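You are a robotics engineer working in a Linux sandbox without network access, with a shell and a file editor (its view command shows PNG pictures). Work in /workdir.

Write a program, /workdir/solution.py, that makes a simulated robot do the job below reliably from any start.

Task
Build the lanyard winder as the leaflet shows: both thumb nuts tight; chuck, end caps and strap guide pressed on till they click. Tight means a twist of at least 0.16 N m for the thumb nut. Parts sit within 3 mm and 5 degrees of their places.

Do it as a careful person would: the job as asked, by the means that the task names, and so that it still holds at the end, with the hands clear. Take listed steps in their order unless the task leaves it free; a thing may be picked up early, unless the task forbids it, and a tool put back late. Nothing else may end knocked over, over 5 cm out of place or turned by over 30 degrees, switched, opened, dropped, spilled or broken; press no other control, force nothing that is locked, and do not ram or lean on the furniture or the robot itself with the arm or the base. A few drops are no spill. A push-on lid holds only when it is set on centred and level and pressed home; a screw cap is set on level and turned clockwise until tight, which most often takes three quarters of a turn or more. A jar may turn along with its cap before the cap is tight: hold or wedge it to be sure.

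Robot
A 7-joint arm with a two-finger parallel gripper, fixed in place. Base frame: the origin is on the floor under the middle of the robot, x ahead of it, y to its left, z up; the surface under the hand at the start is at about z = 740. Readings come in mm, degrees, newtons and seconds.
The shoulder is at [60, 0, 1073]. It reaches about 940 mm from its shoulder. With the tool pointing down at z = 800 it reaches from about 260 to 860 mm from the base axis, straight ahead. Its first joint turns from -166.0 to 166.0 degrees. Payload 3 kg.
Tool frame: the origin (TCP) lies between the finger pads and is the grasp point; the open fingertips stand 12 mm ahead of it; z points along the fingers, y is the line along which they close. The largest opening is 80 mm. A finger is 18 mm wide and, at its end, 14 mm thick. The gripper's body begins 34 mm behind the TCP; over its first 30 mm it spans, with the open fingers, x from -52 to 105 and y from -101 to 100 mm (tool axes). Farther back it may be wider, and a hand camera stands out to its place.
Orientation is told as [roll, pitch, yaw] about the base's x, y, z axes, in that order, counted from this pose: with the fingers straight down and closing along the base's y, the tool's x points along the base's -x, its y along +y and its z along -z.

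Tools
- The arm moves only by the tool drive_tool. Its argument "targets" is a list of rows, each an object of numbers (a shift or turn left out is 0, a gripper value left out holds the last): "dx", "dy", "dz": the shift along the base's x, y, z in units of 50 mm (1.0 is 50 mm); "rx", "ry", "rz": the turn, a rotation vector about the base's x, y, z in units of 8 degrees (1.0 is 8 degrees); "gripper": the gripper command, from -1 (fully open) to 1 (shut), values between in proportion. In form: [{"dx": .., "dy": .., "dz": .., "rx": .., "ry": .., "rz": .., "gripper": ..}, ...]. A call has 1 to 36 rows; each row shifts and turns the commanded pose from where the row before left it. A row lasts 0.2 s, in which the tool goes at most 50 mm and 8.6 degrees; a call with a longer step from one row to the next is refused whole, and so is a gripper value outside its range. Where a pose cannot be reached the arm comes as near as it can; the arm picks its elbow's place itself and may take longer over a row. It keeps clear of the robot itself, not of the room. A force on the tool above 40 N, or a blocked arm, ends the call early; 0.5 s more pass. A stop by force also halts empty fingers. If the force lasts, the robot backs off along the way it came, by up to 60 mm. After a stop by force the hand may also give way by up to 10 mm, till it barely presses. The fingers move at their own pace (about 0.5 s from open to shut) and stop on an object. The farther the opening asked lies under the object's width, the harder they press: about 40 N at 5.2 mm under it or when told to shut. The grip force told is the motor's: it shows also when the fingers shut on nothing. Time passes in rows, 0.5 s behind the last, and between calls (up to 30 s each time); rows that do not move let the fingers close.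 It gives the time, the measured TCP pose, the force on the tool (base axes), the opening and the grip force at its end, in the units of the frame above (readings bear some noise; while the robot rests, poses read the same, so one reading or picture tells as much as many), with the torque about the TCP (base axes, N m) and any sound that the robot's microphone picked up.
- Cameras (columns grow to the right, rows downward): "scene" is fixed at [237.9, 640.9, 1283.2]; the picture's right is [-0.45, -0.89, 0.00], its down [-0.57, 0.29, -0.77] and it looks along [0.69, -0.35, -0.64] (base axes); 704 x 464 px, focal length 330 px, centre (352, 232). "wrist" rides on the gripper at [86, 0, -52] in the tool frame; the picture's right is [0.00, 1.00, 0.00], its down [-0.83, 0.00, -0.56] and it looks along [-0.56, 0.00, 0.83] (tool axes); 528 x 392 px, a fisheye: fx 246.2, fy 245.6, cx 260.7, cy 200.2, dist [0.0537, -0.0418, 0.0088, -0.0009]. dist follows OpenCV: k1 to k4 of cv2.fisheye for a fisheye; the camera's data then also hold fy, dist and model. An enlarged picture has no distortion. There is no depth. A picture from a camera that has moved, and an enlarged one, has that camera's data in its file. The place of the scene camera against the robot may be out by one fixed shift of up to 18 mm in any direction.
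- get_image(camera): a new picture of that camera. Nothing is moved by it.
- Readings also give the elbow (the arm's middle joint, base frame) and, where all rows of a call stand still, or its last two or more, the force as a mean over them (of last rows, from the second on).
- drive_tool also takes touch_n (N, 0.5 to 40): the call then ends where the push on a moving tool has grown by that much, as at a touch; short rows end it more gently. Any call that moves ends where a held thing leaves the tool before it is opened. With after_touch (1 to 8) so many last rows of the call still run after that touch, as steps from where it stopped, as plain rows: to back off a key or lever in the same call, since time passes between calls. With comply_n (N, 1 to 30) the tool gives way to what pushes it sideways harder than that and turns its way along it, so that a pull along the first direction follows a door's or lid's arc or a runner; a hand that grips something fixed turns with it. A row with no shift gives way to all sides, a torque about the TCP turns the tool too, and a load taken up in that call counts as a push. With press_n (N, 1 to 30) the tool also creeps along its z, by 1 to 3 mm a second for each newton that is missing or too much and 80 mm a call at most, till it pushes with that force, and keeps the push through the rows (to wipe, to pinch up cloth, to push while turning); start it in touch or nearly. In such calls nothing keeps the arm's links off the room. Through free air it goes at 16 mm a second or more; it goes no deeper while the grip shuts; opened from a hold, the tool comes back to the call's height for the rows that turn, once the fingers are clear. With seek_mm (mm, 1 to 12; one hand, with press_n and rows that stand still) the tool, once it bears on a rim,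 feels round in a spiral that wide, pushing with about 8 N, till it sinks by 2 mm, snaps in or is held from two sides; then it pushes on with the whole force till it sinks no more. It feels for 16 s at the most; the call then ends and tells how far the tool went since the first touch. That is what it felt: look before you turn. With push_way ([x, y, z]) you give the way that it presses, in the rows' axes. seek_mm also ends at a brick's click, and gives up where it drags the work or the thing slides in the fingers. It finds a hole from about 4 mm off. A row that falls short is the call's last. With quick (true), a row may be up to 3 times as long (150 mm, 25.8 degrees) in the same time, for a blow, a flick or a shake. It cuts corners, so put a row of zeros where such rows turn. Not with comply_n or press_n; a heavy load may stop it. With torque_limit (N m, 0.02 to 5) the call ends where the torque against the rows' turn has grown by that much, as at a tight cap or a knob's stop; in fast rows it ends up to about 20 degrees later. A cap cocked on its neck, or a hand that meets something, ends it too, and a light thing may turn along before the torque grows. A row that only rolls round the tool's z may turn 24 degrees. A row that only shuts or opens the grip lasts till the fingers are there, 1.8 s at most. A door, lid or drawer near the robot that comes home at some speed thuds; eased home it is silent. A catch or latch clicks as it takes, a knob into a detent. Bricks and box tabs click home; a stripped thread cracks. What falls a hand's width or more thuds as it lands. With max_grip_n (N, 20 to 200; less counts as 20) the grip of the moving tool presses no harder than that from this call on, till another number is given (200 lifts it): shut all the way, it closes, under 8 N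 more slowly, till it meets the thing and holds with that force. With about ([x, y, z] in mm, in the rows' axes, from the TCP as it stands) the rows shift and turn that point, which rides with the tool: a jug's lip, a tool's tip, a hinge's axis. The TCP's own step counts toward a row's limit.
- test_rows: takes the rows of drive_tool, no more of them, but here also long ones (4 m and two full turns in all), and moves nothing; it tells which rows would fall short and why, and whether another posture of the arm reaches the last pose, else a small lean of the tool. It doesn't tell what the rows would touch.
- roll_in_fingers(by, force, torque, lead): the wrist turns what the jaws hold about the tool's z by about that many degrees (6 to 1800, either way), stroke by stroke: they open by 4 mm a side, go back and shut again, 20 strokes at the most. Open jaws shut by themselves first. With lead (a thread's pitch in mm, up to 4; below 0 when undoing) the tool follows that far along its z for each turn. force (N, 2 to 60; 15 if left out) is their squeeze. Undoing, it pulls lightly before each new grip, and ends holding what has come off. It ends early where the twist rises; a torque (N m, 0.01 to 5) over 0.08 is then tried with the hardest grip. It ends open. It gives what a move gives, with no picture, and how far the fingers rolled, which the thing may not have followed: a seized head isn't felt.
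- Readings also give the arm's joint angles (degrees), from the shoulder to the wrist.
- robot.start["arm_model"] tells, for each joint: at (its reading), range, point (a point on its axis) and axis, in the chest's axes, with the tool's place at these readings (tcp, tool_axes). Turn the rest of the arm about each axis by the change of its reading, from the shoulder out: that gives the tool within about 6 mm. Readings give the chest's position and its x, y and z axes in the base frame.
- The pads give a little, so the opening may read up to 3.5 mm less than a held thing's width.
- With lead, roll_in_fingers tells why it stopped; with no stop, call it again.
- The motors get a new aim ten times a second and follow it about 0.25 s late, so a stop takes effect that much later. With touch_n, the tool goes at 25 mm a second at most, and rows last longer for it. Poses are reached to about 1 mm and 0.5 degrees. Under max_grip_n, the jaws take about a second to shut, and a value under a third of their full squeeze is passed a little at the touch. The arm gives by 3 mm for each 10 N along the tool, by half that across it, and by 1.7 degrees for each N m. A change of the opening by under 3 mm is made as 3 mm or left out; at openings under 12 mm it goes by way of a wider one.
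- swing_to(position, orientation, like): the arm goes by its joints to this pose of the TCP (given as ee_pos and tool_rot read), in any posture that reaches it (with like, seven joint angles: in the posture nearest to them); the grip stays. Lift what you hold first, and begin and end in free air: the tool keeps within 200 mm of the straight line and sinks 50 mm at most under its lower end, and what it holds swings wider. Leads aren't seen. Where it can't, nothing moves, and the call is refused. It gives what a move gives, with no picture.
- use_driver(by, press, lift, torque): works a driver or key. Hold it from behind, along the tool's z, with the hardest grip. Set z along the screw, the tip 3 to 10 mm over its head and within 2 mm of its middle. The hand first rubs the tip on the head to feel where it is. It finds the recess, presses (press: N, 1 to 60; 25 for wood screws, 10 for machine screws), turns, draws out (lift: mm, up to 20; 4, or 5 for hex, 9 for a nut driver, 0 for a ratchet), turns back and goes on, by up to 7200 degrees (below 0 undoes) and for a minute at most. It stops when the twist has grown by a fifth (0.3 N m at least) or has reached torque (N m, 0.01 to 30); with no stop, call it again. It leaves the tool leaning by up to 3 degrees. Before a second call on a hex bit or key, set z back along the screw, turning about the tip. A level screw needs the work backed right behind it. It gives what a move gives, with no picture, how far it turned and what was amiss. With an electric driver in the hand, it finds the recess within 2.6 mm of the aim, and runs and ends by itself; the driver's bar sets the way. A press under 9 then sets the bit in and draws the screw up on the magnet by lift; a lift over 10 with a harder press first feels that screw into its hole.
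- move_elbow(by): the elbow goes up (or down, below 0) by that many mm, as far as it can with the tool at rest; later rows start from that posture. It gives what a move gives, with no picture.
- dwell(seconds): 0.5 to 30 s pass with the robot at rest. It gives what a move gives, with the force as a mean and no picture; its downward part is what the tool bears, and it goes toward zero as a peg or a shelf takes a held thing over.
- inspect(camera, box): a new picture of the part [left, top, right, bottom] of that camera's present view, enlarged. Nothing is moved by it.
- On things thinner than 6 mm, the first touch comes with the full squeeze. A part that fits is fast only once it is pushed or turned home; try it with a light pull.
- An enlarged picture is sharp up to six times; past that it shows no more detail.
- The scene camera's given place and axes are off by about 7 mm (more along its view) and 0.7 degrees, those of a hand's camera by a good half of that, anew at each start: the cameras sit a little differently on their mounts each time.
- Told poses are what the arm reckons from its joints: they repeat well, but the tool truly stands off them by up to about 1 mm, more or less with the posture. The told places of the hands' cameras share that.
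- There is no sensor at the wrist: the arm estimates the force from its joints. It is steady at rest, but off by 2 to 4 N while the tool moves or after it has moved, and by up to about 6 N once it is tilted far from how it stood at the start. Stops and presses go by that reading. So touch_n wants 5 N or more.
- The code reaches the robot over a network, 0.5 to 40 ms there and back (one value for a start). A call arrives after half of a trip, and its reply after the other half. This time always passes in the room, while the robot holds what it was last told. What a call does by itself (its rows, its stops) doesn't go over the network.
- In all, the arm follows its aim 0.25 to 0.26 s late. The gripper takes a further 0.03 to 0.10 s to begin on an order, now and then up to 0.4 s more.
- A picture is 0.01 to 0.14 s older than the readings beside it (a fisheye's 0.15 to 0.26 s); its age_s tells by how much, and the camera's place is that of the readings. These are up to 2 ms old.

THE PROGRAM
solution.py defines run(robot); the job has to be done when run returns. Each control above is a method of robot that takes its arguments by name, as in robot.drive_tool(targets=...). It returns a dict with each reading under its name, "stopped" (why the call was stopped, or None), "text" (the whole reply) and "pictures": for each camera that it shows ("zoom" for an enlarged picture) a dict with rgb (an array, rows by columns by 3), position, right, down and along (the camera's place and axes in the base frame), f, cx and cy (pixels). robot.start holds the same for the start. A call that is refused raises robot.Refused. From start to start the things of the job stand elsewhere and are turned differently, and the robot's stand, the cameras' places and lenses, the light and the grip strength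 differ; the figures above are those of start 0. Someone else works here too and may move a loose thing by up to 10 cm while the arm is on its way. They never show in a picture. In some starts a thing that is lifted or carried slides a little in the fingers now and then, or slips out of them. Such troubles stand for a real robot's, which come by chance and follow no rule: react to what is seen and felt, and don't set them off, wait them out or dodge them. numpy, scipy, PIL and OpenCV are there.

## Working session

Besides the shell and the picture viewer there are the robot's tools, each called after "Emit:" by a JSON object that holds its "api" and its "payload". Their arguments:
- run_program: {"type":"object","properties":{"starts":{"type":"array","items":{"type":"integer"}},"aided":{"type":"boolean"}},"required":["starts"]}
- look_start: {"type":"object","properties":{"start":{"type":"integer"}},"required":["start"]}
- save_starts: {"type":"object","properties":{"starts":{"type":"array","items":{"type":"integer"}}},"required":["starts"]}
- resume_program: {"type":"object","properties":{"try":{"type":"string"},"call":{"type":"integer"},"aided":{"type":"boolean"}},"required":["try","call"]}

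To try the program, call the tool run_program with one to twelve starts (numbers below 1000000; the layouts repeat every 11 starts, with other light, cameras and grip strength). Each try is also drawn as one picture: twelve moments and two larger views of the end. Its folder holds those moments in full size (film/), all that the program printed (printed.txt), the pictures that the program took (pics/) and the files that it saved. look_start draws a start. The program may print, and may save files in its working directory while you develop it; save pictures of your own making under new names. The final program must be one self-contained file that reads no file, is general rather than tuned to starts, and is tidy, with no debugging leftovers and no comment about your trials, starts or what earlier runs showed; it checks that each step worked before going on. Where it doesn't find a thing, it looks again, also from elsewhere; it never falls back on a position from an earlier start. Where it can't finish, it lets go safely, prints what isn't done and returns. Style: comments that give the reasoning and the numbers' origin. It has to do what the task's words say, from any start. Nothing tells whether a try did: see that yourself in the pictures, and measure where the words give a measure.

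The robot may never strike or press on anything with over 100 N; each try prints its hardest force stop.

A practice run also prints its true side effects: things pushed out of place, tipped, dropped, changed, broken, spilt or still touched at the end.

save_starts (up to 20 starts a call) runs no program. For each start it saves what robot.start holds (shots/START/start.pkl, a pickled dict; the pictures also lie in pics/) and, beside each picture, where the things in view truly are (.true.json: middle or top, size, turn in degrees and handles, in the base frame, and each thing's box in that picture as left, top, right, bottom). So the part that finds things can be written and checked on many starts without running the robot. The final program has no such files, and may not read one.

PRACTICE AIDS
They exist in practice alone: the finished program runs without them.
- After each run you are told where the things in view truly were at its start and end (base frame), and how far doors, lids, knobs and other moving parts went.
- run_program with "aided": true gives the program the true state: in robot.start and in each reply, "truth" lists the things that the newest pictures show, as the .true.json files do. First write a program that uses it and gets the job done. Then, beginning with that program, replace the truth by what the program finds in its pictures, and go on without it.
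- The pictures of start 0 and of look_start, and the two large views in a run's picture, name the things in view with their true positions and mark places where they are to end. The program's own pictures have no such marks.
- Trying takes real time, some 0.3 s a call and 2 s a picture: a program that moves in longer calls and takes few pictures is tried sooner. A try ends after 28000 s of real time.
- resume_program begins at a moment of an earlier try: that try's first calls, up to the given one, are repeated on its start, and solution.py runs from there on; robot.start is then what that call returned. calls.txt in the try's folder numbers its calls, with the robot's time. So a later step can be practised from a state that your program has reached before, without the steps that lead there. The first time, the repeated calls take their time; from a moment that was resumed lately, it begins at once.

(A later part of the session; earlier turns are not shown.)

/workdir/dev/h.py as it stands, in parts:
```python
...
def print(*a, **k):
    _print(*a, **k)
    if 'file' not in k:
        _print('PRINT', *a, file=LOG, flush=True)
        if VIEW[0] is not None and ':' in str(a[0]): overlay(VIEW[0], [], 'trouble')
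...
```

Emit:
{"api": "run_program", "payload": {"starts": [300,301,302,303,304,305,306,307,308,309,310,311]}}

```text
start 300: the program ran to its end; ended at 1478 s after 851 calls; force stops 0; side effects: none; picture: runs/051_start300/film.png
truly, at the start (base frame, mm): brass bush middle [698.0, -100.0, 745.0], turned 102.0 degrees; brass bush middle [548.0, -237.0, 745.0], turned 4.0 degrees; brass bush middle [398.0, -309.0, 745.0], turned 121.0 degrees; crank wheel middle [902.0, -291.0, 765.0], turned 21.0 degrees; white gear middle [807.0, -47.0, 752.0], turned 124.0 degrees; blue gear middle [619.0, -161.0, 756.0], turned -150.0 degrees; guide roller middle [580.0, -554.0, 754.0], turned 5.0 degrees; guide roller middle [441.0, -635.0, 754.0], turned 92.0 degrees; guide roller middle [312.0, -376.0, 754.0], turned -95.0 degrees; thumb nut middle [211.0, -453.0, 747.0], turned -14.0 degrees; thumb nut middle [344.0, -536.0, 747.0], turned 30.0 degrees; card chuck middle [288.0, -814.0, 752.0], turned 18.0 degrees; end cap middle [360.0, -601.0, 747.0], turned -114.0 degrees; end cap middle [275.0, -501.0, 747.0], turned 25.0 degrees; end cap middle [451.0, -702.0, 747.0], turned 26.0 degrees; strap guide middle [160.0, -728.0, 750.0], turned -157.0 degrees
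truly, at the end (base frame, mm): crank wheel middle [629.0, -318.0, 790.0], turned -134.0 degrees; white gear middle [574.0, -374.0, 777.0], turned 169.0 degrees; blue gear middle [541.0, -406.0, 781.0], turned 70.0 degrees; guide roller middle [475.0, -429.0, 826.0], turned 60.0 degrees; guide roller middle [441.0, -463.0, 826.0], turned 148.0 degrees; guide roller middle [500.0, -487.0, 826.0], turned -89.0 degrees; thumb nut middle [573.0, -374.0, 797.0], turned 45.0 degrees; thumb nut middle [629.0, -318.0, 797.0], turned 55.0 degrees; card chuck middle [541.0, -406.0, 810.0], turned 45.0 degrees; end cap middle [476.0, -429.0, 848.0], turned -79.0 degrees; end cap middle [500.0, -487.0, 848.0], turned 51.0 degrees; end cap middle [442.0, -463.0, 848.0], turned 142.0 degrees; strap guide middle [463.0, -524.0, 821.0], turned 45.0 degrees; winder base middle [551.0, -396.0, 795.0], turned -135.0 degrees; winder leaflet middle [729.0, -597.0, 873.0], turned -134.0 degrees
brass bush on gear post 2: the brass bush is no longer where it was seen
brass bush on gear post 2: the brass bush left the fingers
brass bush on gear post 3: the brass bush left the fingers
strap guide on the square post: the strap guide left the fingers
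The winder is built: every part was seen on its seat, the nuts are tight and the push fits are home.

start 301: the program ran to its end; ended at 1375 s after 777 calls; force stops 0; side effects: none; picture: runs/051_start301/film.png
truly, at the start (base frame, mm): brass bush middle [463.0, 216.0, 745.0], turned -148.0 degrees; brass bush middle [441.0, 11.0, 745.0], turned -2.0 degrees; brass bush middle [718.0, 268.0, 745.0], turned -5.0 degrees; crank wheel middle [824.0, 417.0, 765.0], turned -38.0 degrees; white gear middle [580.0, 412.0, 752.0], turned -96.0 degrees; blue gear middle [573.0, 554.0, 756.0], turned -33.0 degrees; guide roller middle [785.0, -166.0, 754.0], turned 2.0 degrees; guide roller middle [642.0, -195.0, 754.0], turned -2.0 degrees; guide roller middle [589.0, -213.0, 754.0], turned 135.0 degrees; thumb nut middle [495.0, -73.0, 747.0], turned 39.0 degrees; thumb nut middle [665.0, -433.0, 747.0], turned -77.0 degrees; card chuck middle [471.0, -294.0, 752.0], turned 165.0 degrees; end cap middle [744.0, -103.0, 747.0], turned 128.0 degrees; end cap middle [561.0, -410.0, 747.0], turned 5.0 degrees; strap guide middle [698.0, -365.0, 750.0], turned 38.0 degrees
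truly, at the end (base frame, mm): crank wheel middle [620.0, 170.0, 790.0], turned -89.0 degrees; white gear middle [620.0, 91.0, 777.0], turned 123.0 degrees; blue gear middle [620.0, 46.0, 781.0], turned 165.0 degrees; guide roller middle [590.0, -65.0, 826.0], turned 42.0 degrees; guide roller middle [590.0, -17.0, 826.0], turned 8.0 degrees; guide roller middle [648.0, -41.0, 826.0], turned 155.0 degrees; thumb nut middle [620.0, 170.0, 797.0], turned 78.0 degrees; thumb nut middle [620.0, 91.0, 797.0], turned 34.0 degrees; card chuck middle [620.0, 46.0, 810.0], turned -90.0 degrees; end cap middle [648.0, -41.0, 848.0], turned -143.0 degrees; end cap middle [590.0, -17.0, 848.0], turned 146.0 degrees; end cap middle [590.0, -65.0, 848.0], turned 65.0 degrees; strap guide middle [648.0, -93.0, 821.0], turned -90.0 degrees; winder base middle [620.0, 60.0, 795.0], turned -90.0 degrees; winder leaflet middle [885.0, 102.0, 873.0], turned -90.0 degrees
The winder is built: every part was seen on its seat, the nuts are tight and the push fits are home.

start 302: the program ran to its end; ended at 1421 s after 786 calls; force stops 0; side effects: none; picture: runs/051_start302/film.png
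truly, at the start (base frame, mm): brass bush middle [636.0, 551.0, 745.0], turned 77.0 degrees; brass bush middle [459.0, 293.0, 745.0], turned 173.0 degrees; brass bush middle [746.0, 234.0, 745.0], turned 60.0 degrees; crank wheel middle [792.0, 486.0, 765.0], turned 164.0 degrees; white gear middle [483.0, 428.0, 752.0], turned 51.0 degrees; blue gear middle [621.0, 618.0, 756.0], turned 122.0 degrees; guide roller middle [519.0, -79.0, 754.0], turned -113.0 degrees; guide roller middle [729.0, -69.0, 754.0], turned -26.0 degrees; guide roller middle [632.0, -277.0, 754.0], turned -155.0 degrees; thumb nut middle [617.0, -150.0, 747.0], turned -150.0 degrees; thumb nut middle [464.0, -264.0, 747.0], turned -152.0 degrees; card chuck middle [448.0, -126.0, 752.0], turned 15.0 degrees; end cap middle [733.0, 69.0, 747.0], turned -73.0 degrees; end cap middle [731.0, 18.0, 747.0], turned 28.0 degrees; end cap middle [596.0, -72.0, 747.0], turned -89.0 degrees; strap guide middle [691.0, -293.0, 750.0], turned 38.0 degrees
truly, at the end (base frame, mm): crank wheel middle [620.0, 270.0, 790.0], turned -91.0 degrees; white gear middle [620.0, 191.0, 777.0], turned 82.0 degrees; blue gear middle [620.0, 146.0, 781.0], turned 112.0 degrees; guide roller middle [648.0, 59.0, 826.0], turned -92.0 degrees; guide roller middle [590.0, 83.0, 826.0], turned 4.0 degrees; guide roller middle [590.0, 35.0, 826.0], turned -95.0 degrees; thumb nut middle [620.0, 270.0, 797.0], turned -113.0 degrees; thumb nut middle [620.0, 191.0, 797.0], turned -92.0 degrees; card chuck middle [620.0, 146.0, 810.0], turned 90.0 degrees; end cap middle [648.0, 59.0, 848.0], turned -23.0 degrees; end cap middle [590.0, 35.0, 848.0], turned 56.0 degrees; end cap middle [590.0, 83.0, 848.0], turned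 -99.0 degrees; strap guide middle [648.0, 7.0, 821.0], turned -90.0 degrees; winder base middle [620.0, 160.0, 795.0], turned -90.0 degrees; winder leaflet middle [879.0, 165.0, 873.0], turned -90.0 degrees
The winder is built: every part was seen on its seat, the nuts are tight and the push fits are home.

start 303: the program ran to its end; ended at 1417 s after 801 calls; force stops 0; side effects: none; picture: runs/051_start303/film.png
truly, at the start (base frame, mm): brass bush middle [502.0, 55.0, 745.0], turned -63.0 degrees; brass bush middle [442.0, 195.0, 745.0], turned -32.0 degrees; brass bush middle [536.0, 440.0, 745.0], turned 87.0 degrees; crank wheel middle [738.0, 415.0, 765.0], turned -89.0 degrees; white gear middle [591.0, 271.0, 752.0], turned -50.0 degrees; blue gear middle [503.0, 303.0, 756.0], turned -21.0 degrees; guide roller middle [618.0, -254.0, 754.0], turned -125.0 degrees; guide roller middle [703.0, -219.0, 754.0], turned -65.0 degrees; guide roller middle [492.0, -298.0, 754.0], turned 122.0 degrees; thumb nut middle [737.0, -287.0, 747.0], turned 168.0 degrees; thumb nut middle [395.0, -285.0, 747.0], turned -8.0 degrees; card chuck middle [508.0, -488.0, 752.0], turned 81.0 degrees; end cap middle [535.0, -238.0, 747.0], turned -96.0 degrees; end cap middle [526.0, -388.0, 747.0], turned 156.0 degrees; strap guide middle [653.0, -328.0, 750.0], turned 72.0 degrees
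truly, at the end (base frame, mm): crank wheel middle [619.0, 120.0, 790.0], turned -90.0 degrees; white gear middle [619.0, 41.0, 777.0], turned -168.0 degrees; blue gear middle [619.0, -5.0, 781.0], turned -145.0 degrees; guide roller middle [648.0, -91.0, 826.0], turned -125.0 degrees; guide roller middle [590.0, -68.0, 826.0], turned -25.0 degrees; guide roller middle [590.0, -115.0, 826.0], turned -166.0 degrees; thumb nut middle [619.0, 120.0, 797.0], turned -142.0 degrees; thumb nut middle [619.0, 41.0, 797.0], turned 63.0 degrees; card chuck middle [619.0, -5.0, 810.0], turned -90.0 degrees; end cap middle [648.0, -91.0, 848.0], turned -132.0 degrees; end cap middle [590.0, -67.0, 848.0], turned -97.0 degrees; end cap middle [590.0, -115.0, 848.0], turned -145.0 degrees; strap guide middle [648.0, -143.0, 821.0], turned -90.0 degrees; winder base middle [619.0, 10.0, 795.0], turned -90.0 degrees; winder leaflet middle [843.0, 59.0, 873.0], turned -95.0 degrees
blue gear on gear post 3: the blue gear is no longer where it was seen
The winder is built: every part was seen on its seat, the nuts are tight and the push fits are home.

start 304: the program ran to its end; ended at 1348 s after 755 calls; force stops 0; side effects: none; picture: runs/051_start304/film.png
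truly, at the start (base frame, mm): brass bush middle [470.0, 515.0, 745.0], turned -144.0 degrees; brass bush middle [506.0, 334.0, 745.0], turned -45.0 degrees; brass bush middle [731.0, 357.0, 745.0], turned 111.0 degrees; crank wheel middle [636.0, 556.0, 765.0], turned 143.0 degrees; white gear middle [409.0, 427.0, 752.0], turned -14.0 degrees; blue gear middle [449.0, 656.0, 756.0], turned 51.0 degrees; guide roller middle [729.0, 214.0, 754.0], turned -96.0 degrees; guide roller middle [464.0, 277.0, 754.0], turned -79.0 degrees; guide roller middle [744.0, 46.0, 754.0], turned -162.0 degrees; thumb nut middle [486.0, 118.0, 747.0], turned -176.0 degrees; thumb nut middle [606.0, -144.0, 747.0], turned 125.0 degrees; card chuck middle [688.0, -178.0, 752.0], turned -29.0 degrees; end cap middle [740.0, 157.0, 747.0], turned 136.0 degrees; end cap middle [738.0, 119.0, 747.0], turned -129.0 degrees; end cap middle [624.0, -258.0, 747.0], turned -46.0 degrees; strap guide middle [676.0, -298.0, 750.0], turned -123.0 degrees
truly, at the end (base frame, mm): crank wheel middle [620.0, 320.0, 790.0], turned -89.0 degrees; white gear middle [620.0, 241.0, 777.0], turned 11.0 degrees; blue gear middle [620.0, 196.0, 781.0], turned -140.0 degrees; guide roller middle [590.0, 84.0, 826.0], turned -15.0 degrees; guide roller middle [590.0, 133.0, 826.0], turned -90.0 degrees; guide roller middle [648.0, 109.0, 826.0], turned -152.0 degrees; thumb nut middle [620.0, 320.0, 797.0], turned -150.0 degrees; thumb nut middle [620.0, 241.0, 797.0], turned 166.0 degrees; card chuck middle [620.0, 196.0, 810.0], turned 90.0 degrees; end cap middle [648.0, 109.0, 848.0], turned 166.0 degrees; end cap middle [590.0, 133.0, 848.0], turned -130.0 degrees; end cap middle [590.0, 85.0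, 848.0], turned -6.0 degrees; strap guide middle [648.0, 57.0, 821.0], turned -90.0 degrees; winder base middle [620.0, 210.0, 795.0], turned -90.0 degrees; winder leaflet middle [870.0, 297.0, 873.0], turned -91.0 degrees
brass bush on gear post 2: the brass bush is no longer where it was seen
The winder is built: every part was seen on its seat, the nuts are tight and the push fits are home.

start 305: the program ran to its end; ended at 1313 s after 728 calls; force stops 0; side effects: none; picture: runs/051_start305/film.png
truly, at the start (base frame, mm): brass bush middle [625.0, -52.0, 745.0], turned 127.0 degrees; brass bush middle [775.0, -41.0, 745.0], turned -21.0 degrees; brass bush middle [553.0, -131.0, 745.0], turned -16.0 degrees; crank wheel middle [900.0, -221.0, 765.0], turned -62.0 degrees; white gear middle [889.0, -15.0, 752.0], turned -124.0 degrees; blue gear middle [707.0, 74.0, 756.0], turned -145.0 degrees; guide roller middle [718.0, -373.0, 754.0], turned 51.0 degrees; guide roller middle [382.0, -632.0, 754.0], turned 89.0 degrees; guide roller middle [416.0, -532.0, 754.0], turned -87.0 degrees; thumb nut middle [472.0, -211.0, 747.0], turned -110.0 degrees; thumb nut middle [339.0, -347.0, 747.0], turned -70.0 degrees; card chuck middle [337.0, -703.0, 752.0], turned 143.0 degrees; end cap middle [673.0, -441.0, 747.0], turned -24.0 degrees; end cap middle [458.0, -642.0, 747.0], turned -144.0 degrees; end cap middle [467.0, -495.0, 747.0], turned -103.0 degrees; strap guide middle [205.0, -548.0, 750.0], turned 43.0 degrees
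truly, at the end (base frame, mm): crank wheel middle [700.0, -247.0, 790.0], turned -134.0 degrees; white gear middle [644.0, -303.0, 777.0], turned -56.0 degrees; blue gear middle [612.0, -335.0, 781.0], turned 71.0 degrees; guide roller middle [546.0, -358.0, 826.0], turned 135.0 degrees; guide roller middle [512.0, -392.0, 826.0], turned 144.0 degrees; guide roller middle [570.0, -416.0, 826.0], turned -61.0 degrees; thumb nut middle [700.0, -247.0, 797.0], turned -91.0 degrees; thumb nut middle [644.0, -303.0, 797.0], turned -35.0 degrees; card chuck middle [612.0, -335.0, 810.0], turned 45.0 degrees; end cap middle [571.0, -416.0, 848.0], turned -1.0 degrees; end cap middle [512.0, -393.0, 848.0], turned -109.0 degrees; end cap middle [546.0, -359.0, 848.0], turned -127.0 degrees; strap guide middle [534.0, -453.0, 821.0], turned -135.0 degrees; winder base middle [622.0, -325.0, 795.0], turned -135.0 degrees; winder leaflet middle [756.0, -543.0, 873.0], turned -135.0 degrees
The winder is built: every part was seen on its seat, the nuts are tight and the push fits are home.

start 306: the program ran to its end; ended at 1503 s after 841 calls; force stops 0; side effects: none; picture: runs/051_start306/film.png
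truly, at the start (base frame, mm): brass bush middle [501.0, 84.0, 745.0], turned 145.0 degrees; brass bush middle [700.0, 533.0, 745.0], turned -112.0 degrees; brass bush middle [644.0, 344.0, 745.0], turned -160.0 degrees; crank wheel middle [488.0, 281.0, 765.0], turned -159.0 degrees; white gear middle [851.0, 361.0, 752.0], turned -88.0 degrees; blue gear middle [720.0, 320.0, 756.0], turned -7.0 degrees; guide roller middle [841.0, -310.0, 754.0], turned -86.0 degrees; guide roller middle [665.0, -221.0, 754.0], turned -87.0 degrees; guide roller middle [556.0, -222.0, 754.0], turned 25.0 degrees; thumb nut middle [781.0, 81.0, 747.0], turned -152.0 degrees; thumb nut middle [728.0, -279.0, 747.0], turned 78.0 degrees; card chuck middle [585.0, -438.0, 752.0], turned -58.0 degrees; end cap middle [508.0, 21.0, 747.0], turned 112.0 degrees; end cap middle [515.0, -154.0, 747.0], turned -93.0 degrees; end cap middle [668.0, -363.0, 747.0], turned 113.0 degrees; strap guide middle [649.0, -275.0, 750.0], turned 31.0 degrees
truly, at the end (base frame, mm): crank wheel middle [670.0, 170.0, 790.0], turned -90.0 degrees; white gear middle [670.0, 91.0, 777.0], turned 10.0 degrees; blue gear middle [670.0, 46.0, 781.0], turned -117.0 degrees; guide roller middle [640.0, -65.0, 826.0], turned 145.0 degrees; guide roller middle [640.0, -17.0, 826.0], turned -87.0 degrees; guide roller middle [698.0, -41.0, 826.0], turned 45.0 degrees; thumb nut middle [670.0, 170.0, 797.0], turned -119.0 degrees; thumb nut middle [670.0, 91.0, 797.0], turned 125.0 degrees; card chuck middle [670.0, 46.0, 810.0], turned 90.0 degrees; end cap middle [698.0, -41.0, 848.0], turned 133.0 degrees; end cap middle [640.0, -17.0, 848.0], turned -73.0 degrees; end cap middle [640.0, -65.0, 848.0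], turned 164.0 degrees; strap guide middle [698.0, -93.0, 821.0], turned -90.0 degrees; winder base middle [670.0, 60.0, 795.0], turned -90.0 degrees; winder leaflet middle [929.0, 80.0, 873.0], turned -86.0 degrees
brass bush on gear post 3: the brass bush left the fingers
white gear on gear post 2: the white gear left the fingers
The winder is built: every part was seen on its seat, the nuts are tight and the push fits are home.

start 307: the program ran to its end; ended at 1347 s after 767 calls; force stops 0; side effects: none; picture: runs/051_start307/film.png
truly, at the start (base frame, mm): brass bush middle [607.0, 547.0, 745.0], turned 121.0 degrees; brass bush middle [538.0, 493.0, 745.0], turned 51.0 degrees; brass bush middle [455.0, 295.0, 745.0], turned -134.0 degrees; crank wheel middle [725.0, 449.0, 765.0], turned 173.0 degrees; white gear middle [379.0, 281.0, 752.0], turned 62.0 degrees; blue gear middle [709.0, 601.0, 756.0], turned -4.0 degrees; guide roller middle [722.0, -123.0, 754.0], turned 107.0 degrees; guide roller middle [663.0, -122.0, 754.0], turned -88.0 degrees; guide roller middle [745.0, 69.0, 754.0], turned -9.0 degrees; thumb nut middle [402.0, -230.0, 747.0], turned 140.0 degrees; thumb nut middle [511.0, 60.0, 747.0], turned 6.0 degrees; card chuck middle [760.0, -228.0, 752.0], turned -158.0 degrees; end cap middle [492.0, -20.0, 747.0], turned -64.0 degrees; end cap middle [472.0, -138.0, 747.0], turned -11.0 degrees; end cap middle [461.0, -243.0, 747.0], turned -64.0 degrees; strap guide middle [657.0, -211.0, 750.0], turned -146.0 degrees
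truly, at the end (base frame, mm): crank wheel middle [619.0, 220.0, 790.0], turned -90.0 degrees; white gear middle [620.0, 142.0, 777.0], turned 103.0 degrees; blue gear middle [620.0, 96.0, 781.0], turned 61.0 degrees; guide roller middle [590.0, -15.0, 826.0], turned 158.0 degrees; guide roller middle [648.0, 9.0, 826.0], turned -48.0 degrees; guide roller middle [590.0, 33.0, 826.0], turned 22.0 degrees; thumb nut middle [619.0, 141.0, 797.0], turned -160.0 degrees; thumb nut middle [619.0, 220.0, 797.0], turned 46.0 degrees; card chuck middle [620.0, 96.0, 810.0], turned 90.0 degrees; end cap middle [590.0, 33.0, 848.0], turned -35.0 degrees; end cap middle [648.0, 9.0, 848.0], turned 8.0 degrees; end cap middle [590.0, -15.0, 848.0], turned -13.0 degrees; strap guide middle [648.0, -43.0, 821.0], turned -90.0 degrees; winder base middle [619.0, 110.0, 795.0], turned -90.0 degrees; winder leaflet middle [885.0, 132.0, 873.0], turned -92.0 degrees
brass bush on gear post 1: the brass bush left the fingers
end cap on roller post 1: the end cap is no longer where it was seen
The winder is built: every part was seen on its seat, the nuts are tight and the push fits are home.

start 308: the program ran to its end; ended at 1405 s after 782 calls; force stops 0; side effects: none; picture: runs/051_start308/film.png
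truly, at the start (base frame, mm): brass bush middle [638.0, 246.0, 745.0], turned -23.0 degrees; brass bush middle [513.0, -21.0, 745.0], turned -148.0 degrees; brass bush middle [752.0, 237.0, 745.0], turned 12.0 degrees; crank wheel middle [520.0, 312.0, 765.0], turned -171.0 degrees; white gear middle [660.0, 355.0, 752.0], turned 151.0 degrees; blue gear middle [629.0, 488.0, 756.0], turned 36.0 degrees; guide roller middle [503.0, -458.0, 754.0], turned -123.0 degrees; guide roller middle [624.0, -283.0, 754.0], turned 19.0 degrees; guide roller middle [502.0, -270.0, 754.0], turned 95.0 degrees; thumb nut middle [386.0, -165.0, 747.0], turned -88.0 degrees; thumb nut middle [452.0, -63.0, 747.0], turned 31.0 degrees; card chuck middle [711.0, -530.0, 752.0], turned -66.0 degrees; end cap middle [435.0, 70.0, 747.0], turned 94.0 degrees; end cap middle [513.0, -127.0, 747.0], turned -100.0 degrees; end cap middle [460.0, -393.0, 747.0], turned -166.0 degrees; strap guide middle [720.0, -437.0, 750.0], turned 114.0 degrees
truly, at the end (base frame, mm): crank wheel middle [620.0, 120.0, 790.0], turned -89.0 degrees; white gear middle [620.0, 41.0, 777.0], turned 10.0 degrees; blue gear middle [620.0, -4.0, 781.0], turned -117.0 degrees; guide roller middle [590.0, -115.0, 826.0], turned -33.0 degrees; guide roller middle [590.0, -67.0, 826.0], turned 69.0 degrees; guide roller middle [648.0, -91.0, 826.0], turned 115.0 degrees; thumb nut middle [620.0, 41.0, 797.0], turned -18.0 degrees; thumb nut middle [620.0, 120.0, 797.0], turned 98.0 degrees; card chuck middle [620.0, -4.0, 810.0], turned 90.0 degrees; end cap middle [648.0, -91.0, 848.0], turned 91.0 degrees; end cap middle [590.0, -67.0, 848.0], turned -13.0 degrees; end cap middle [590.0, -115.0, 848.0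], turned -106.0 degrees; strap guide middle [648.0, -143.0, 821.0], turned -90.0 degrees; winder base middle [620.0, 10.0, 795.0], turned -90.0 degrees; winder leaflet middle [882.0, 6.0, 873.0], turned -89.0 degrees
chuck on the blue gear: the chuck left the fingers
The winder is built: every part was seen on its seat, the nuts are tight and the push fits are home.

start 309: the program ran to its end; ended at 1386 s after 786 calls; force stops 0; side effects: none; picture: runs/051_start309/film.png
truly, at the start (base frame, mm): brass bush middle [437.0, 208.0, 745.0], turned -130.0 degrees; brass bush middle [569.0, 447.0, 745.0], turned 99.0 degrees; brass bush middle [517.0, 569.0, 745.0], turned -160.0 degrees; crank wheel middle [754.0, 483.0, 765.0], turned -113.0 degrees; white gear middle [606.0, 541.0, 752.0], turned -12.0 degrees; blue gear middle [415.0, 379.0, 756.0], turned 137.0 degrees; guide roller middle [433.0, -177.0, 754.0], turned -21.0 degrees; guide roller middle [717.0, 28.0, 754.0], turned 93.0 degrees; guide roller middle [606.0, -189.0, 754.0], turned -60.0 degrees; thumb nut middle [474.0, 40.0, 747.0], turned -137.0 degrees; thumb nut middle [786.0, -261.0, 747.0], turned -19.0 degrees; card chuck middle [431.0, -54.0, 752.0], turned -126.0 degrees; end cap middle [501.0, 151.0, 747.0], turned -123.0 degrees; end cap middle [534.0, -77.0, 747.0], turned -105.0 degrees; end cap middle [605.0, -142.0, 747.0], turned 153.0 degrees; strap guide middle [755.0, -124.0, 750.0], turned -95.0 degrees
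truly, at the end (base frame, mm): crank wheel middle [620.0, 320.0, 790.0], turned -91.0 degrees; white gear middle [620.0, 241.0, 777.0], turned 14.0 degrees; blue gear middle [619.0, 196.0, 781.0], turned 8.0 degrees; guide roller middle [590.0, 85.0, 826.0], turned 40.0 degrees; guide roller middle [589.0, 133.0, 826.0], turned 122.0 degrees; guide roller middle [648.0, 109.0, 826.0], turned 11.0 degrees; thumb nut middle [620.0, 320.0, 797.0], turned -117.0 degrees; thumb nut middle [620.0, 241.0, 797.0], turned 32.0 degrees; card chuck middle [619.0, 196.0, 810.0], turned -90.0 degrees; end cap middle [590.0, 133.0, 848.0], turned -104.0 degrees; end cap middle [648.0, 109.0, 848.0], turned -85.0 degrees; end cap middle [590.0, 85.0, 848.0], turned -178.0 degrees; strap guide middle [648.0, 57.0, 821.0], turned 180.0 degrees; winder base middle [620.0, 210.0, 795.0], turned -90.0 degrees; winder leaflet middle [864.0, 158.0, 873.0], turned -96.0 degrees
strap guide on the square post: the strap guide left the fingers
The winder is built: every part was seen on its seat, the nuts are tight and the push fits are home.

start 310: the program ran to its end; ended at 1460 s after 827 calls; force stops 0; side effects: none; picture: runs/051_start310/film.png
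truly, at the start (base frame, mm): brass bush middle [593.0, -134.0, 745.0], turned -117.0 degrees; brass bush middle [617.0, 21.0, 745.0], turned 75.0 degrees; brass bush middle [917.0, -36.0, 745.0], turned -157.0 degrees; crank wheel middle [857.0, -140.0, 765.0], turned 155.0 degrees; white gear middle [621.0, -78.0, 752.0], turned 37.0 degrees; blue gear middle [716.0, -172.0, 756.0], turned -121.0 degrees; guide roller middle [622.0, -471.0, 754.0], turned -155.0 degrees; guide roller middle [506.0, -632.0, 754.0], turned 160.0 degrees; guide roller middle [390.0, -258.0, 754.0], turned 127.0 degrees; thumb nut middle [124.0, -614.0, 747.0], turned 147.0 degrees; thumb nut middle [478.0, -233.0, 747.0], turned 19.0 degrees; card chuck middle [361.0, -640.0, 752.0], turned -38.0 degrees; end cap middle [312.0, -481.0, 747.0], turned 34.0 degrees; end cap middle [422.0, -585.0, 747.0], turned -142.0 degrees; end cap middle [336.0, -509.0, 747.0], turned -8.0 degrees; strap guide middle [408.0, -691.0, 750.0], turned 32.0 degrees
truly, at the end (base frame, mm): crank wheel middle [665.0, -283.0, 790.0], turned -134.0 degrees; white gear middle [609.0, -338.0, 777.0], turned 79.0 degrees; blue gear middle [577.0, -370.0, 781.0], turned 96.0 degrees; guide roller middle [511.0, -394.0, 826.0], turned -119.0 degrees; guide roller middle [477.0, -428.0, 826.0], turned -155.0 degrees; guide roller middle [535.0, -452.0, 826.0], turned 122.0 degrees; thumb nut middle [609.0, -338.0, 797.0], turned -98.0 degrees; thumb nut middle [664.0, -283.0, 797.0], turned 35.0 degrees; card chuck middle [577.0, -370.0, 810.0], turned 45.0 degrees; end cap middle [511.0, -394.0, 848.0], turned 61.0 degrees; end cap middle [535.0, -452.0, 848.0], turned -127.0 degrees; end cap middle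 [477.0, -428.0, 848.0], turned 36.0 degrees; strap guide middle [498.0, -489.0, 821.0], turned -135.0 degrees; winder base middle [587.0, -360.0, 795.0], turned -135.0 degrees; winder leaflet middle [789.0, -535.0, 873.0], turned -133.0 degrees
brass bush on gear post 1: the brass bush left the fingers
brass bush on gear post 3: the brass bush left the fingers
end cap on roller post 1: the end cap is no longer where it was seen
The winder is built: every part was seen on its seat, the nuts are tight and the push fits are home.

start 311: the program ran to its end; ended at 1445 s after 793 calls; force stops 0; side effects: none; picture: runs/051_start311/film.png
truly, at the start (base frame, mm): brass bush middle [698.0, -100.0, 745.0], turned 102.0 degrees; brass bush middle [548.0, -237.0, 745.0], turned 4.0 degrees; brass bush middle [398.0, -309.0, 745.0], turned 121.0 degrees; crank wheel middle [902.0, -291.0, 765.0], turned 21.0 degrees; white gear middle [807.0, -47.0, 752.0], turned 124.0 degrees; blue gear middle [619.0, -161.0, 756.0], turned -150.0 degrees; guide roller middle [580.0, -554.0, 754.0], turned 5.0 degrees; guide roller middle [441.0, -635.0, 754.0], turned 92.0 degrees; guide roller middle [312.0, -376.0, 754.0], turned -95.0 degrees; thumb nut middle [211.0, -453.0, 747.0], turned -14.0 degrees; thumb nut middle [344.0, -536.0, 747.0], turned 30.0 degrees; card chuck middle [288.0, -814.0, 752.0], turned 18.0 degrees; end cap middle [360.0, -600.0, 747.0], turned -114.0 degrees; end cap middle [275.0, -501.0, 747.0], turned 25.0 degrees; end cap middle [451.0, -702.0, 747.0], turned 26.0 degrees; strap guide middle [161.0, -728.0, 750.0], turned -157.0 degrees
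truly, at the end (base frame, mm): crank wheel middle [629.0, -318.0, 790.0], turned -134.0 degrees; white gear middle [574.0, -373.0, 777.0], turned 168.0 degrees; blue gear middle [541.0, -406.0, 781.0], turned 73.0 degrees; guide roller middle [476.0, -429.0, 826.0], turned 60.0 degrees; guide roller middle [442.0, -463.0, 826.0], turned 140.0 degrees; guide roller middle [500.0, -487.0, 826.0], turned -90.0 degrees; thumb nut middle [574.0, -374.0, 797.0], turned 40.0 degrees; thumb nut middle [629.0, -318.0, 797.0], turned 59.0 degrees; card chuck middle [541.0, -406.0, 810.0], turned 45.0 degrees; end cap middle [476.0, -429.0, 848.0], turned -89.0 degrees; end cap middle [500.0, -487.0, 848.0], turned 51.0 degrees; end cap middle [442.0, -463.0, 848.0], turned 141.0 degrees; strap guide middle [463.0, -524.0, 821.0], turned -135.0 degrees; winder base middle [552.0, -396.0, 795.0], turned -135.0 degrees; winder leaflet middle [729.0, -597.0, 873.0], turned -134.0 degrees
blue gear on gear post 3: the blue gear is no longer where it was seen
The winder is built: every part was seen on its seat, the nuts are tight and the push fits are home.
```

```bash
cd /workdir && ls runs/051_start300 runs/051_start300/film; ls runs/051_start300/pics | wc -l; ls runs/051_start300/pics | tail -6; cat dev/pics.py; python -c "
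from PIL import Image
print(Image.open('runs/051_start300/film.png').size)"; md5sum solution.py
```

```text
runs/051_start300:
calls.txt
film
film.png
pics
printed.txt
solution.py

runs/051_start300/film:
00_0s.png
01_51s.png
02_92s.png
03_144s.png
04_224s.png
05_316s.png
06_521s.png
07_692s.png
08_858s.png
09_1058s.png
10_1237s.png
11_1478s.png
222
891_zoom.json
891_zoom.png
902_zoom.json
902_zoom.png
913_zoom.json
913_zoom.png
import glob,cv2,sys,numpy as np
d='/workdir/runs/'+sys.argv[1]; lo,hi=int(sys.argv[2]),int(sys.argv[3])
calls=[l.split() for l in open(d+'/calls.txt')]
ins=[int(c[0]) for c in calls if c[3]=='inspect']
fs=sorted(glob.glob(d+'/pics/*_zoom.png'),key=lambda f:int(f.split('/')[-1].split('_')[0]))
ims=[]
for n,f in zip(ins,fs):
    if lo<=n<=hi:
        print(n,f)
        im=cv2.imread(f)[::-1,::-1].astype(float); im=np.clip(im*150/np.percentile(im,70),0,255).astype(np.uint8)
        im=cv2.resize(im,(400,400)); cv2.putText(im,str(n),(5,390),0,0.8,(255,255,255),2); ims.append(im)
ims+=[ims[0]*0]*(-len(ims)%3)
cv2.imwrite('/workdir/v/ends.png',np.vstack([np.hstack(ims[k:k+3]) for k in range(0,len(ims),3)]))
(1280, 1000)
cb23fc409a174ad8b24ea1564af80dea  solution.py
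```

View /workdir/runs/051_start309/film.png

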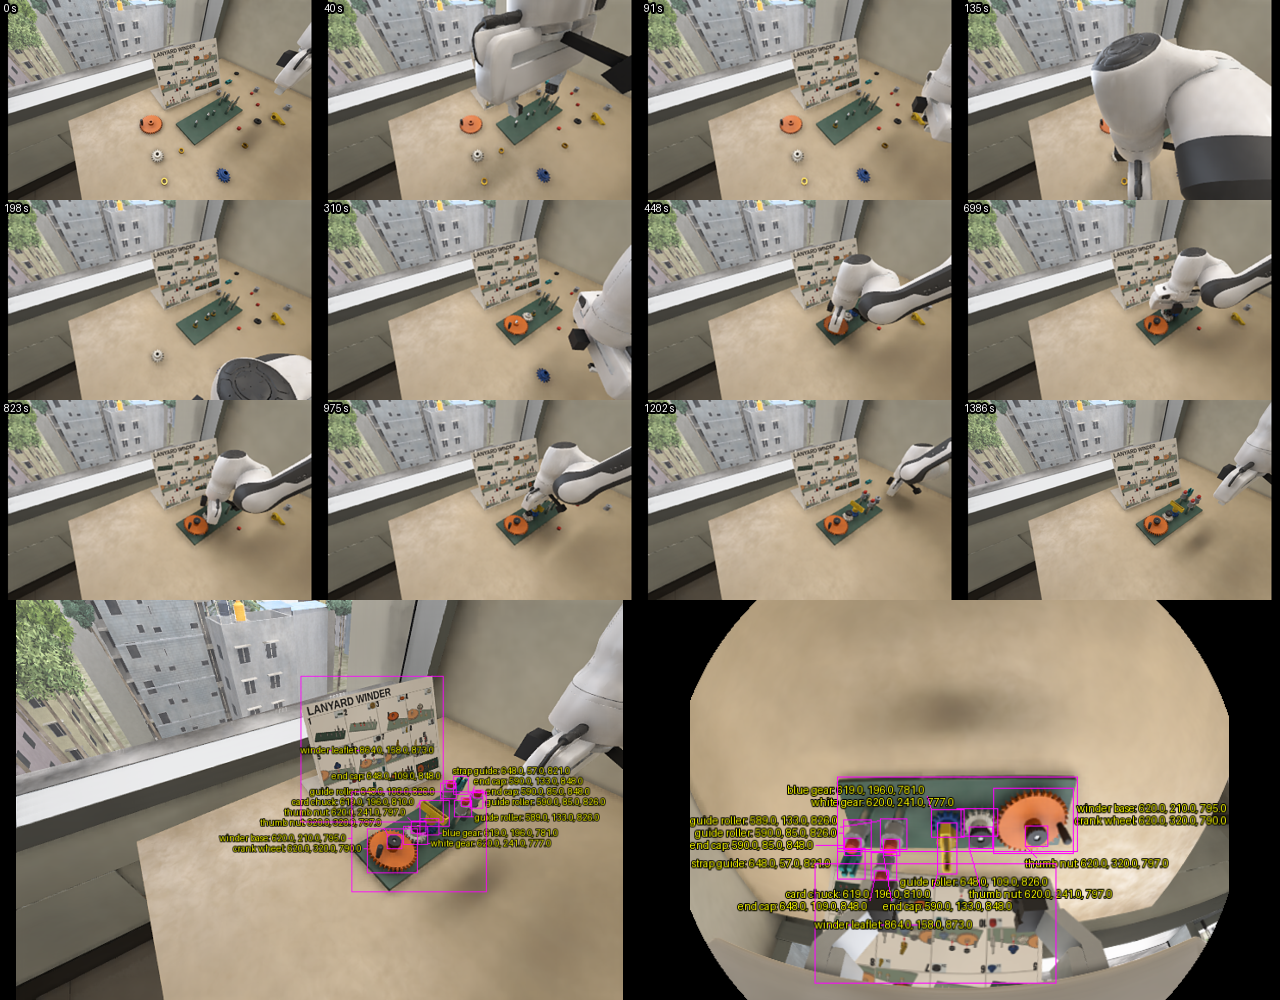

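```bash
cd /workdir && cat > dev/final_pics.py <<'E'
import glob,cv2,sys,numpy as np
def load(f,s):
    im=cv2.imread(f)[::-1,::-1].astype(float); im=(255*(im/255)**0.7).astype(np.uint8)
    im=cv2.resize(im,(260,260),interpolation=cv2.INTER_AREA); cv2.putText(im,s,(5,252),0,0.6,(255,255,255),2); return im
ims=[]
for d in sorted(glob.glob('/workdir/runs/%s_*'%sys.argv[1])):
    calls=[l.split() for l in open(d+'/calls.txt')]
    ins=[int(c[0]) for c in calls if c[3]=='inspect']
    rolls=[int(c[0]) for c in calls if c[3]=='roll_in_fingers']
    fs=dict(zip(ins,sorted(glob.glob(d+'/pics/*_zoom.png'),key=lambda f:int(f.split('/')[-1].split('_')[0]))))
    after=sorted({min(n for n in ins if n>r) for r in rolls})
    print(d[-3:],len(rolls),after)
    ims+=[load(fs[n],d[-3:]) for n in (after[0],after[-1],ins[-1])]
cv2.imwrite('/workdir/v/ends.png',np.vstack([np.hstack(ims[k:k+6]) for k in range(0,len(ims),6)]))
E
python dev/final_pics.py 051
```

```text
300 42 [404, 502]
301 42 [333, 432]
302 45 [362, 463]
303 42 [326, 424]
304 42 [317, 415]
305 43 [332, 433]
306 42 [402, 501]
307 43 [358, 459]
308 43 [305, 406]
309 44 [334, 436]
310 44 [390, 492]
311 42 [348, 446]
```

View /workdir/v/ends.png

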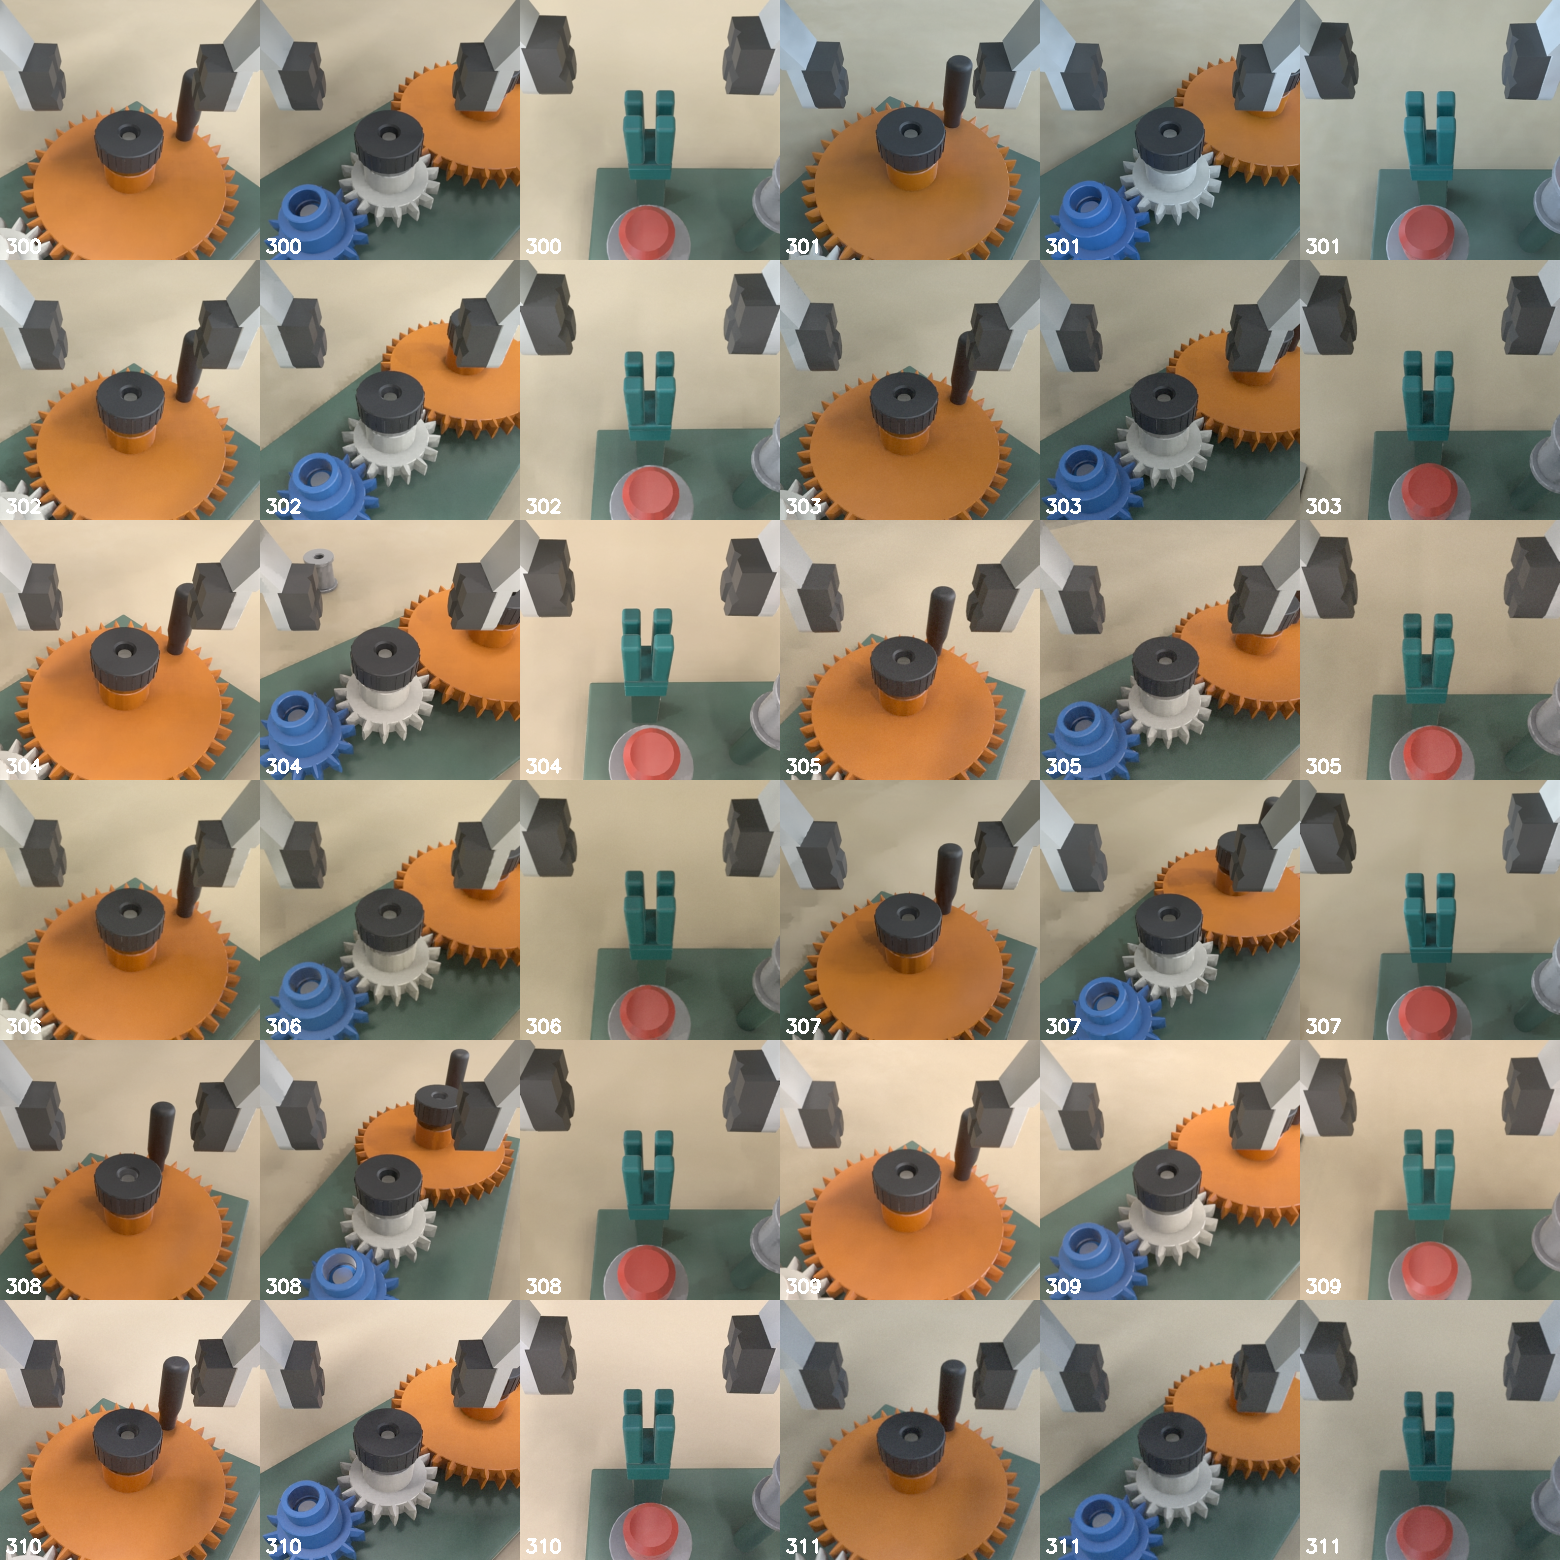

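```bash
cd /workdir && cat runs/051_start300/pics/913_zoom.json | head -c 500; echo; python - <<'E'
import glob,cv2,json,numpy as np
P={300:((629,-318),(574,-374),(541,-406)),301:((620,170),(620,91),(620,46)),302:((620,270),(620,191),(620,146)),303:((619,120),(619,41),(619,-5)),
304:((620,320),(620,241),(620,196)),305:((700,-247),(644,-303),(612,-335)),306:((670,170),(670,91),(670,46)),307:((619,220),(620,142),(620,96)),
308:((620,120),(620,41),(620,-4)),309:((620,320),(620,241),(619,196)),310:((665,-283),(609,-338),(577,-370)),311:((629,-318),(574,-373),(541,-406))}
ims=[]
for s,posts in P.items():
    fs=sorted(glob.glob(f'runs/051_start{s}/pics/*_zoom.json'),key=lambda f:int(f.split('/')[-1].split('_')[0]))
    J=[json.load(open(f)) for f in fs]
    for k,p in enumerate(posts):
        def off(j):
            d=np.array([*p,759.5])-j['position']; return np.linalg.norm(np.cross(d,j['along']))+100*(np.linalg.norm(d)>230)
        i=int(np.argmin([off(j) for j in J[:45]]))
        im=cv2.imread(fs[i][:-4]+'png')[::-1,::-1]; im=(255*(im/255)**0.7).astype(np.uint8); im=cv2.resize(im,(170,170),interpolation=cv2.INTER_AREA)
        cv2.putText(im,f'{s}/{k+1}',(3,165),0,0.5,(255,255,255),1); ims.append(im)
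cv2.imwrite('v/ends.png',np.vstack([np.hstack(ims[k:k+9]) for k in range(0,36,9)]))
E
cat runs/051_*/printed.txt | grep -c "left the fingers"; grep -l "left the fingers" runs/051_*/printed.txt | wc -l; cat runs/051_*/printed.txt | grep -c "no longer"; cmp solution.py runs/051_start300/solution.py && echo same
```

```text
{"position": [516.6, -469.4, 937.2], "right": [0.7088, -0.7055, 0.0023], "down": [-0.6445, -0.6461, 0.4089], "along": [-0.287, -0.2914, -0.9125], "f": 629.7, "cx": 258.1, "cy": 145.9, "age_s": 0.176}
10
6
6
same
```

View /workdir/v/ends.png

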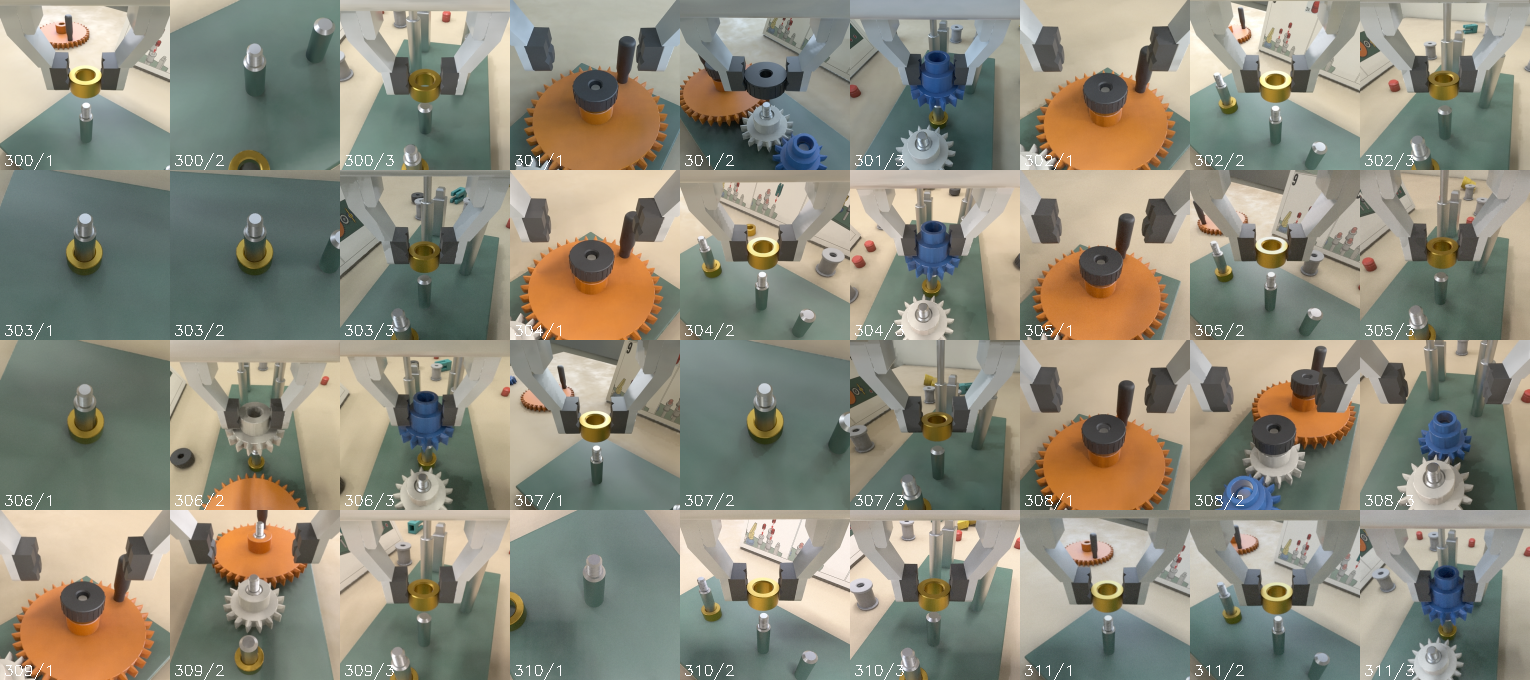

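```bash
cd /workdir && python - <<'E'
import glob,cv2,json,numpy as np
P={300:((629,-318),(574,-374),(541,-406)),301:((620,170),(620,91),(620,46)),302:((620,270),(620,191),(620,146)),303:((619,120),(619,41),(619,-5)),
304:((620,320),(620,241),(620,196)),305:((700,-247),(644,-303),(612,-335)),306:((670,170),(670,91),(670,46)),307:((619,220),(620,142),(620,96)),
308:((620,120),(620,41),(620,-4)),309:((620,320),(620,241),(619,196)),310:((665,-283),(609,-338),(577,-370)),311:((629,-318),(574,-373),(541,-406))}
ims=[]
for s,posts in P.items():
    fs=sorted(glob.glob(f'runs/051_start{s}/pics/*_zoom.json'),key=lambda f:int(f.split('/')[-1].split('_')[0]))[:50]
    J=[json.load(open(f)) for f in fs]; I=[cv2.imread(f[:-4]+'png') for f in fs]
    for k,p in enumerate(posts):
        def off(j,im):
            d=np.array([*p,759.5])-j['position']; z=d@j['along']
            u=np.array([d@j['right'],d@j['down']])/z*j['f']+(j['cx'],j['cy'])
            return np.linalg.norm(u-np.array(im.shape[1::-1])/2)*z/j['f']+100*(np.linalg.norm(d)>230)
        o=[off(j,im) for j,im in zip(J,I)]
        i=max(n for n in range(len(o)) if 0<=o[n]<min(x for x in o if x>=0)+2.5)
        im=I[i][::-1,::-1]; im=(255*(im/255)**0.7).astype(np.uint8); im=cv2.resize(im,(170,170),interpolation=cv2.INTER_AREA)
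        cv2.putText(im,f'{s}/{k+1}',(3,165),0,0.5,(255,255,255),1); ims.append(im)
cv2.imwrite('v/ends.png',np.vstack([np.hstack(ims[k:k+9]) for k in range(0,36,9)]))
E
```

```text
(no output)
```

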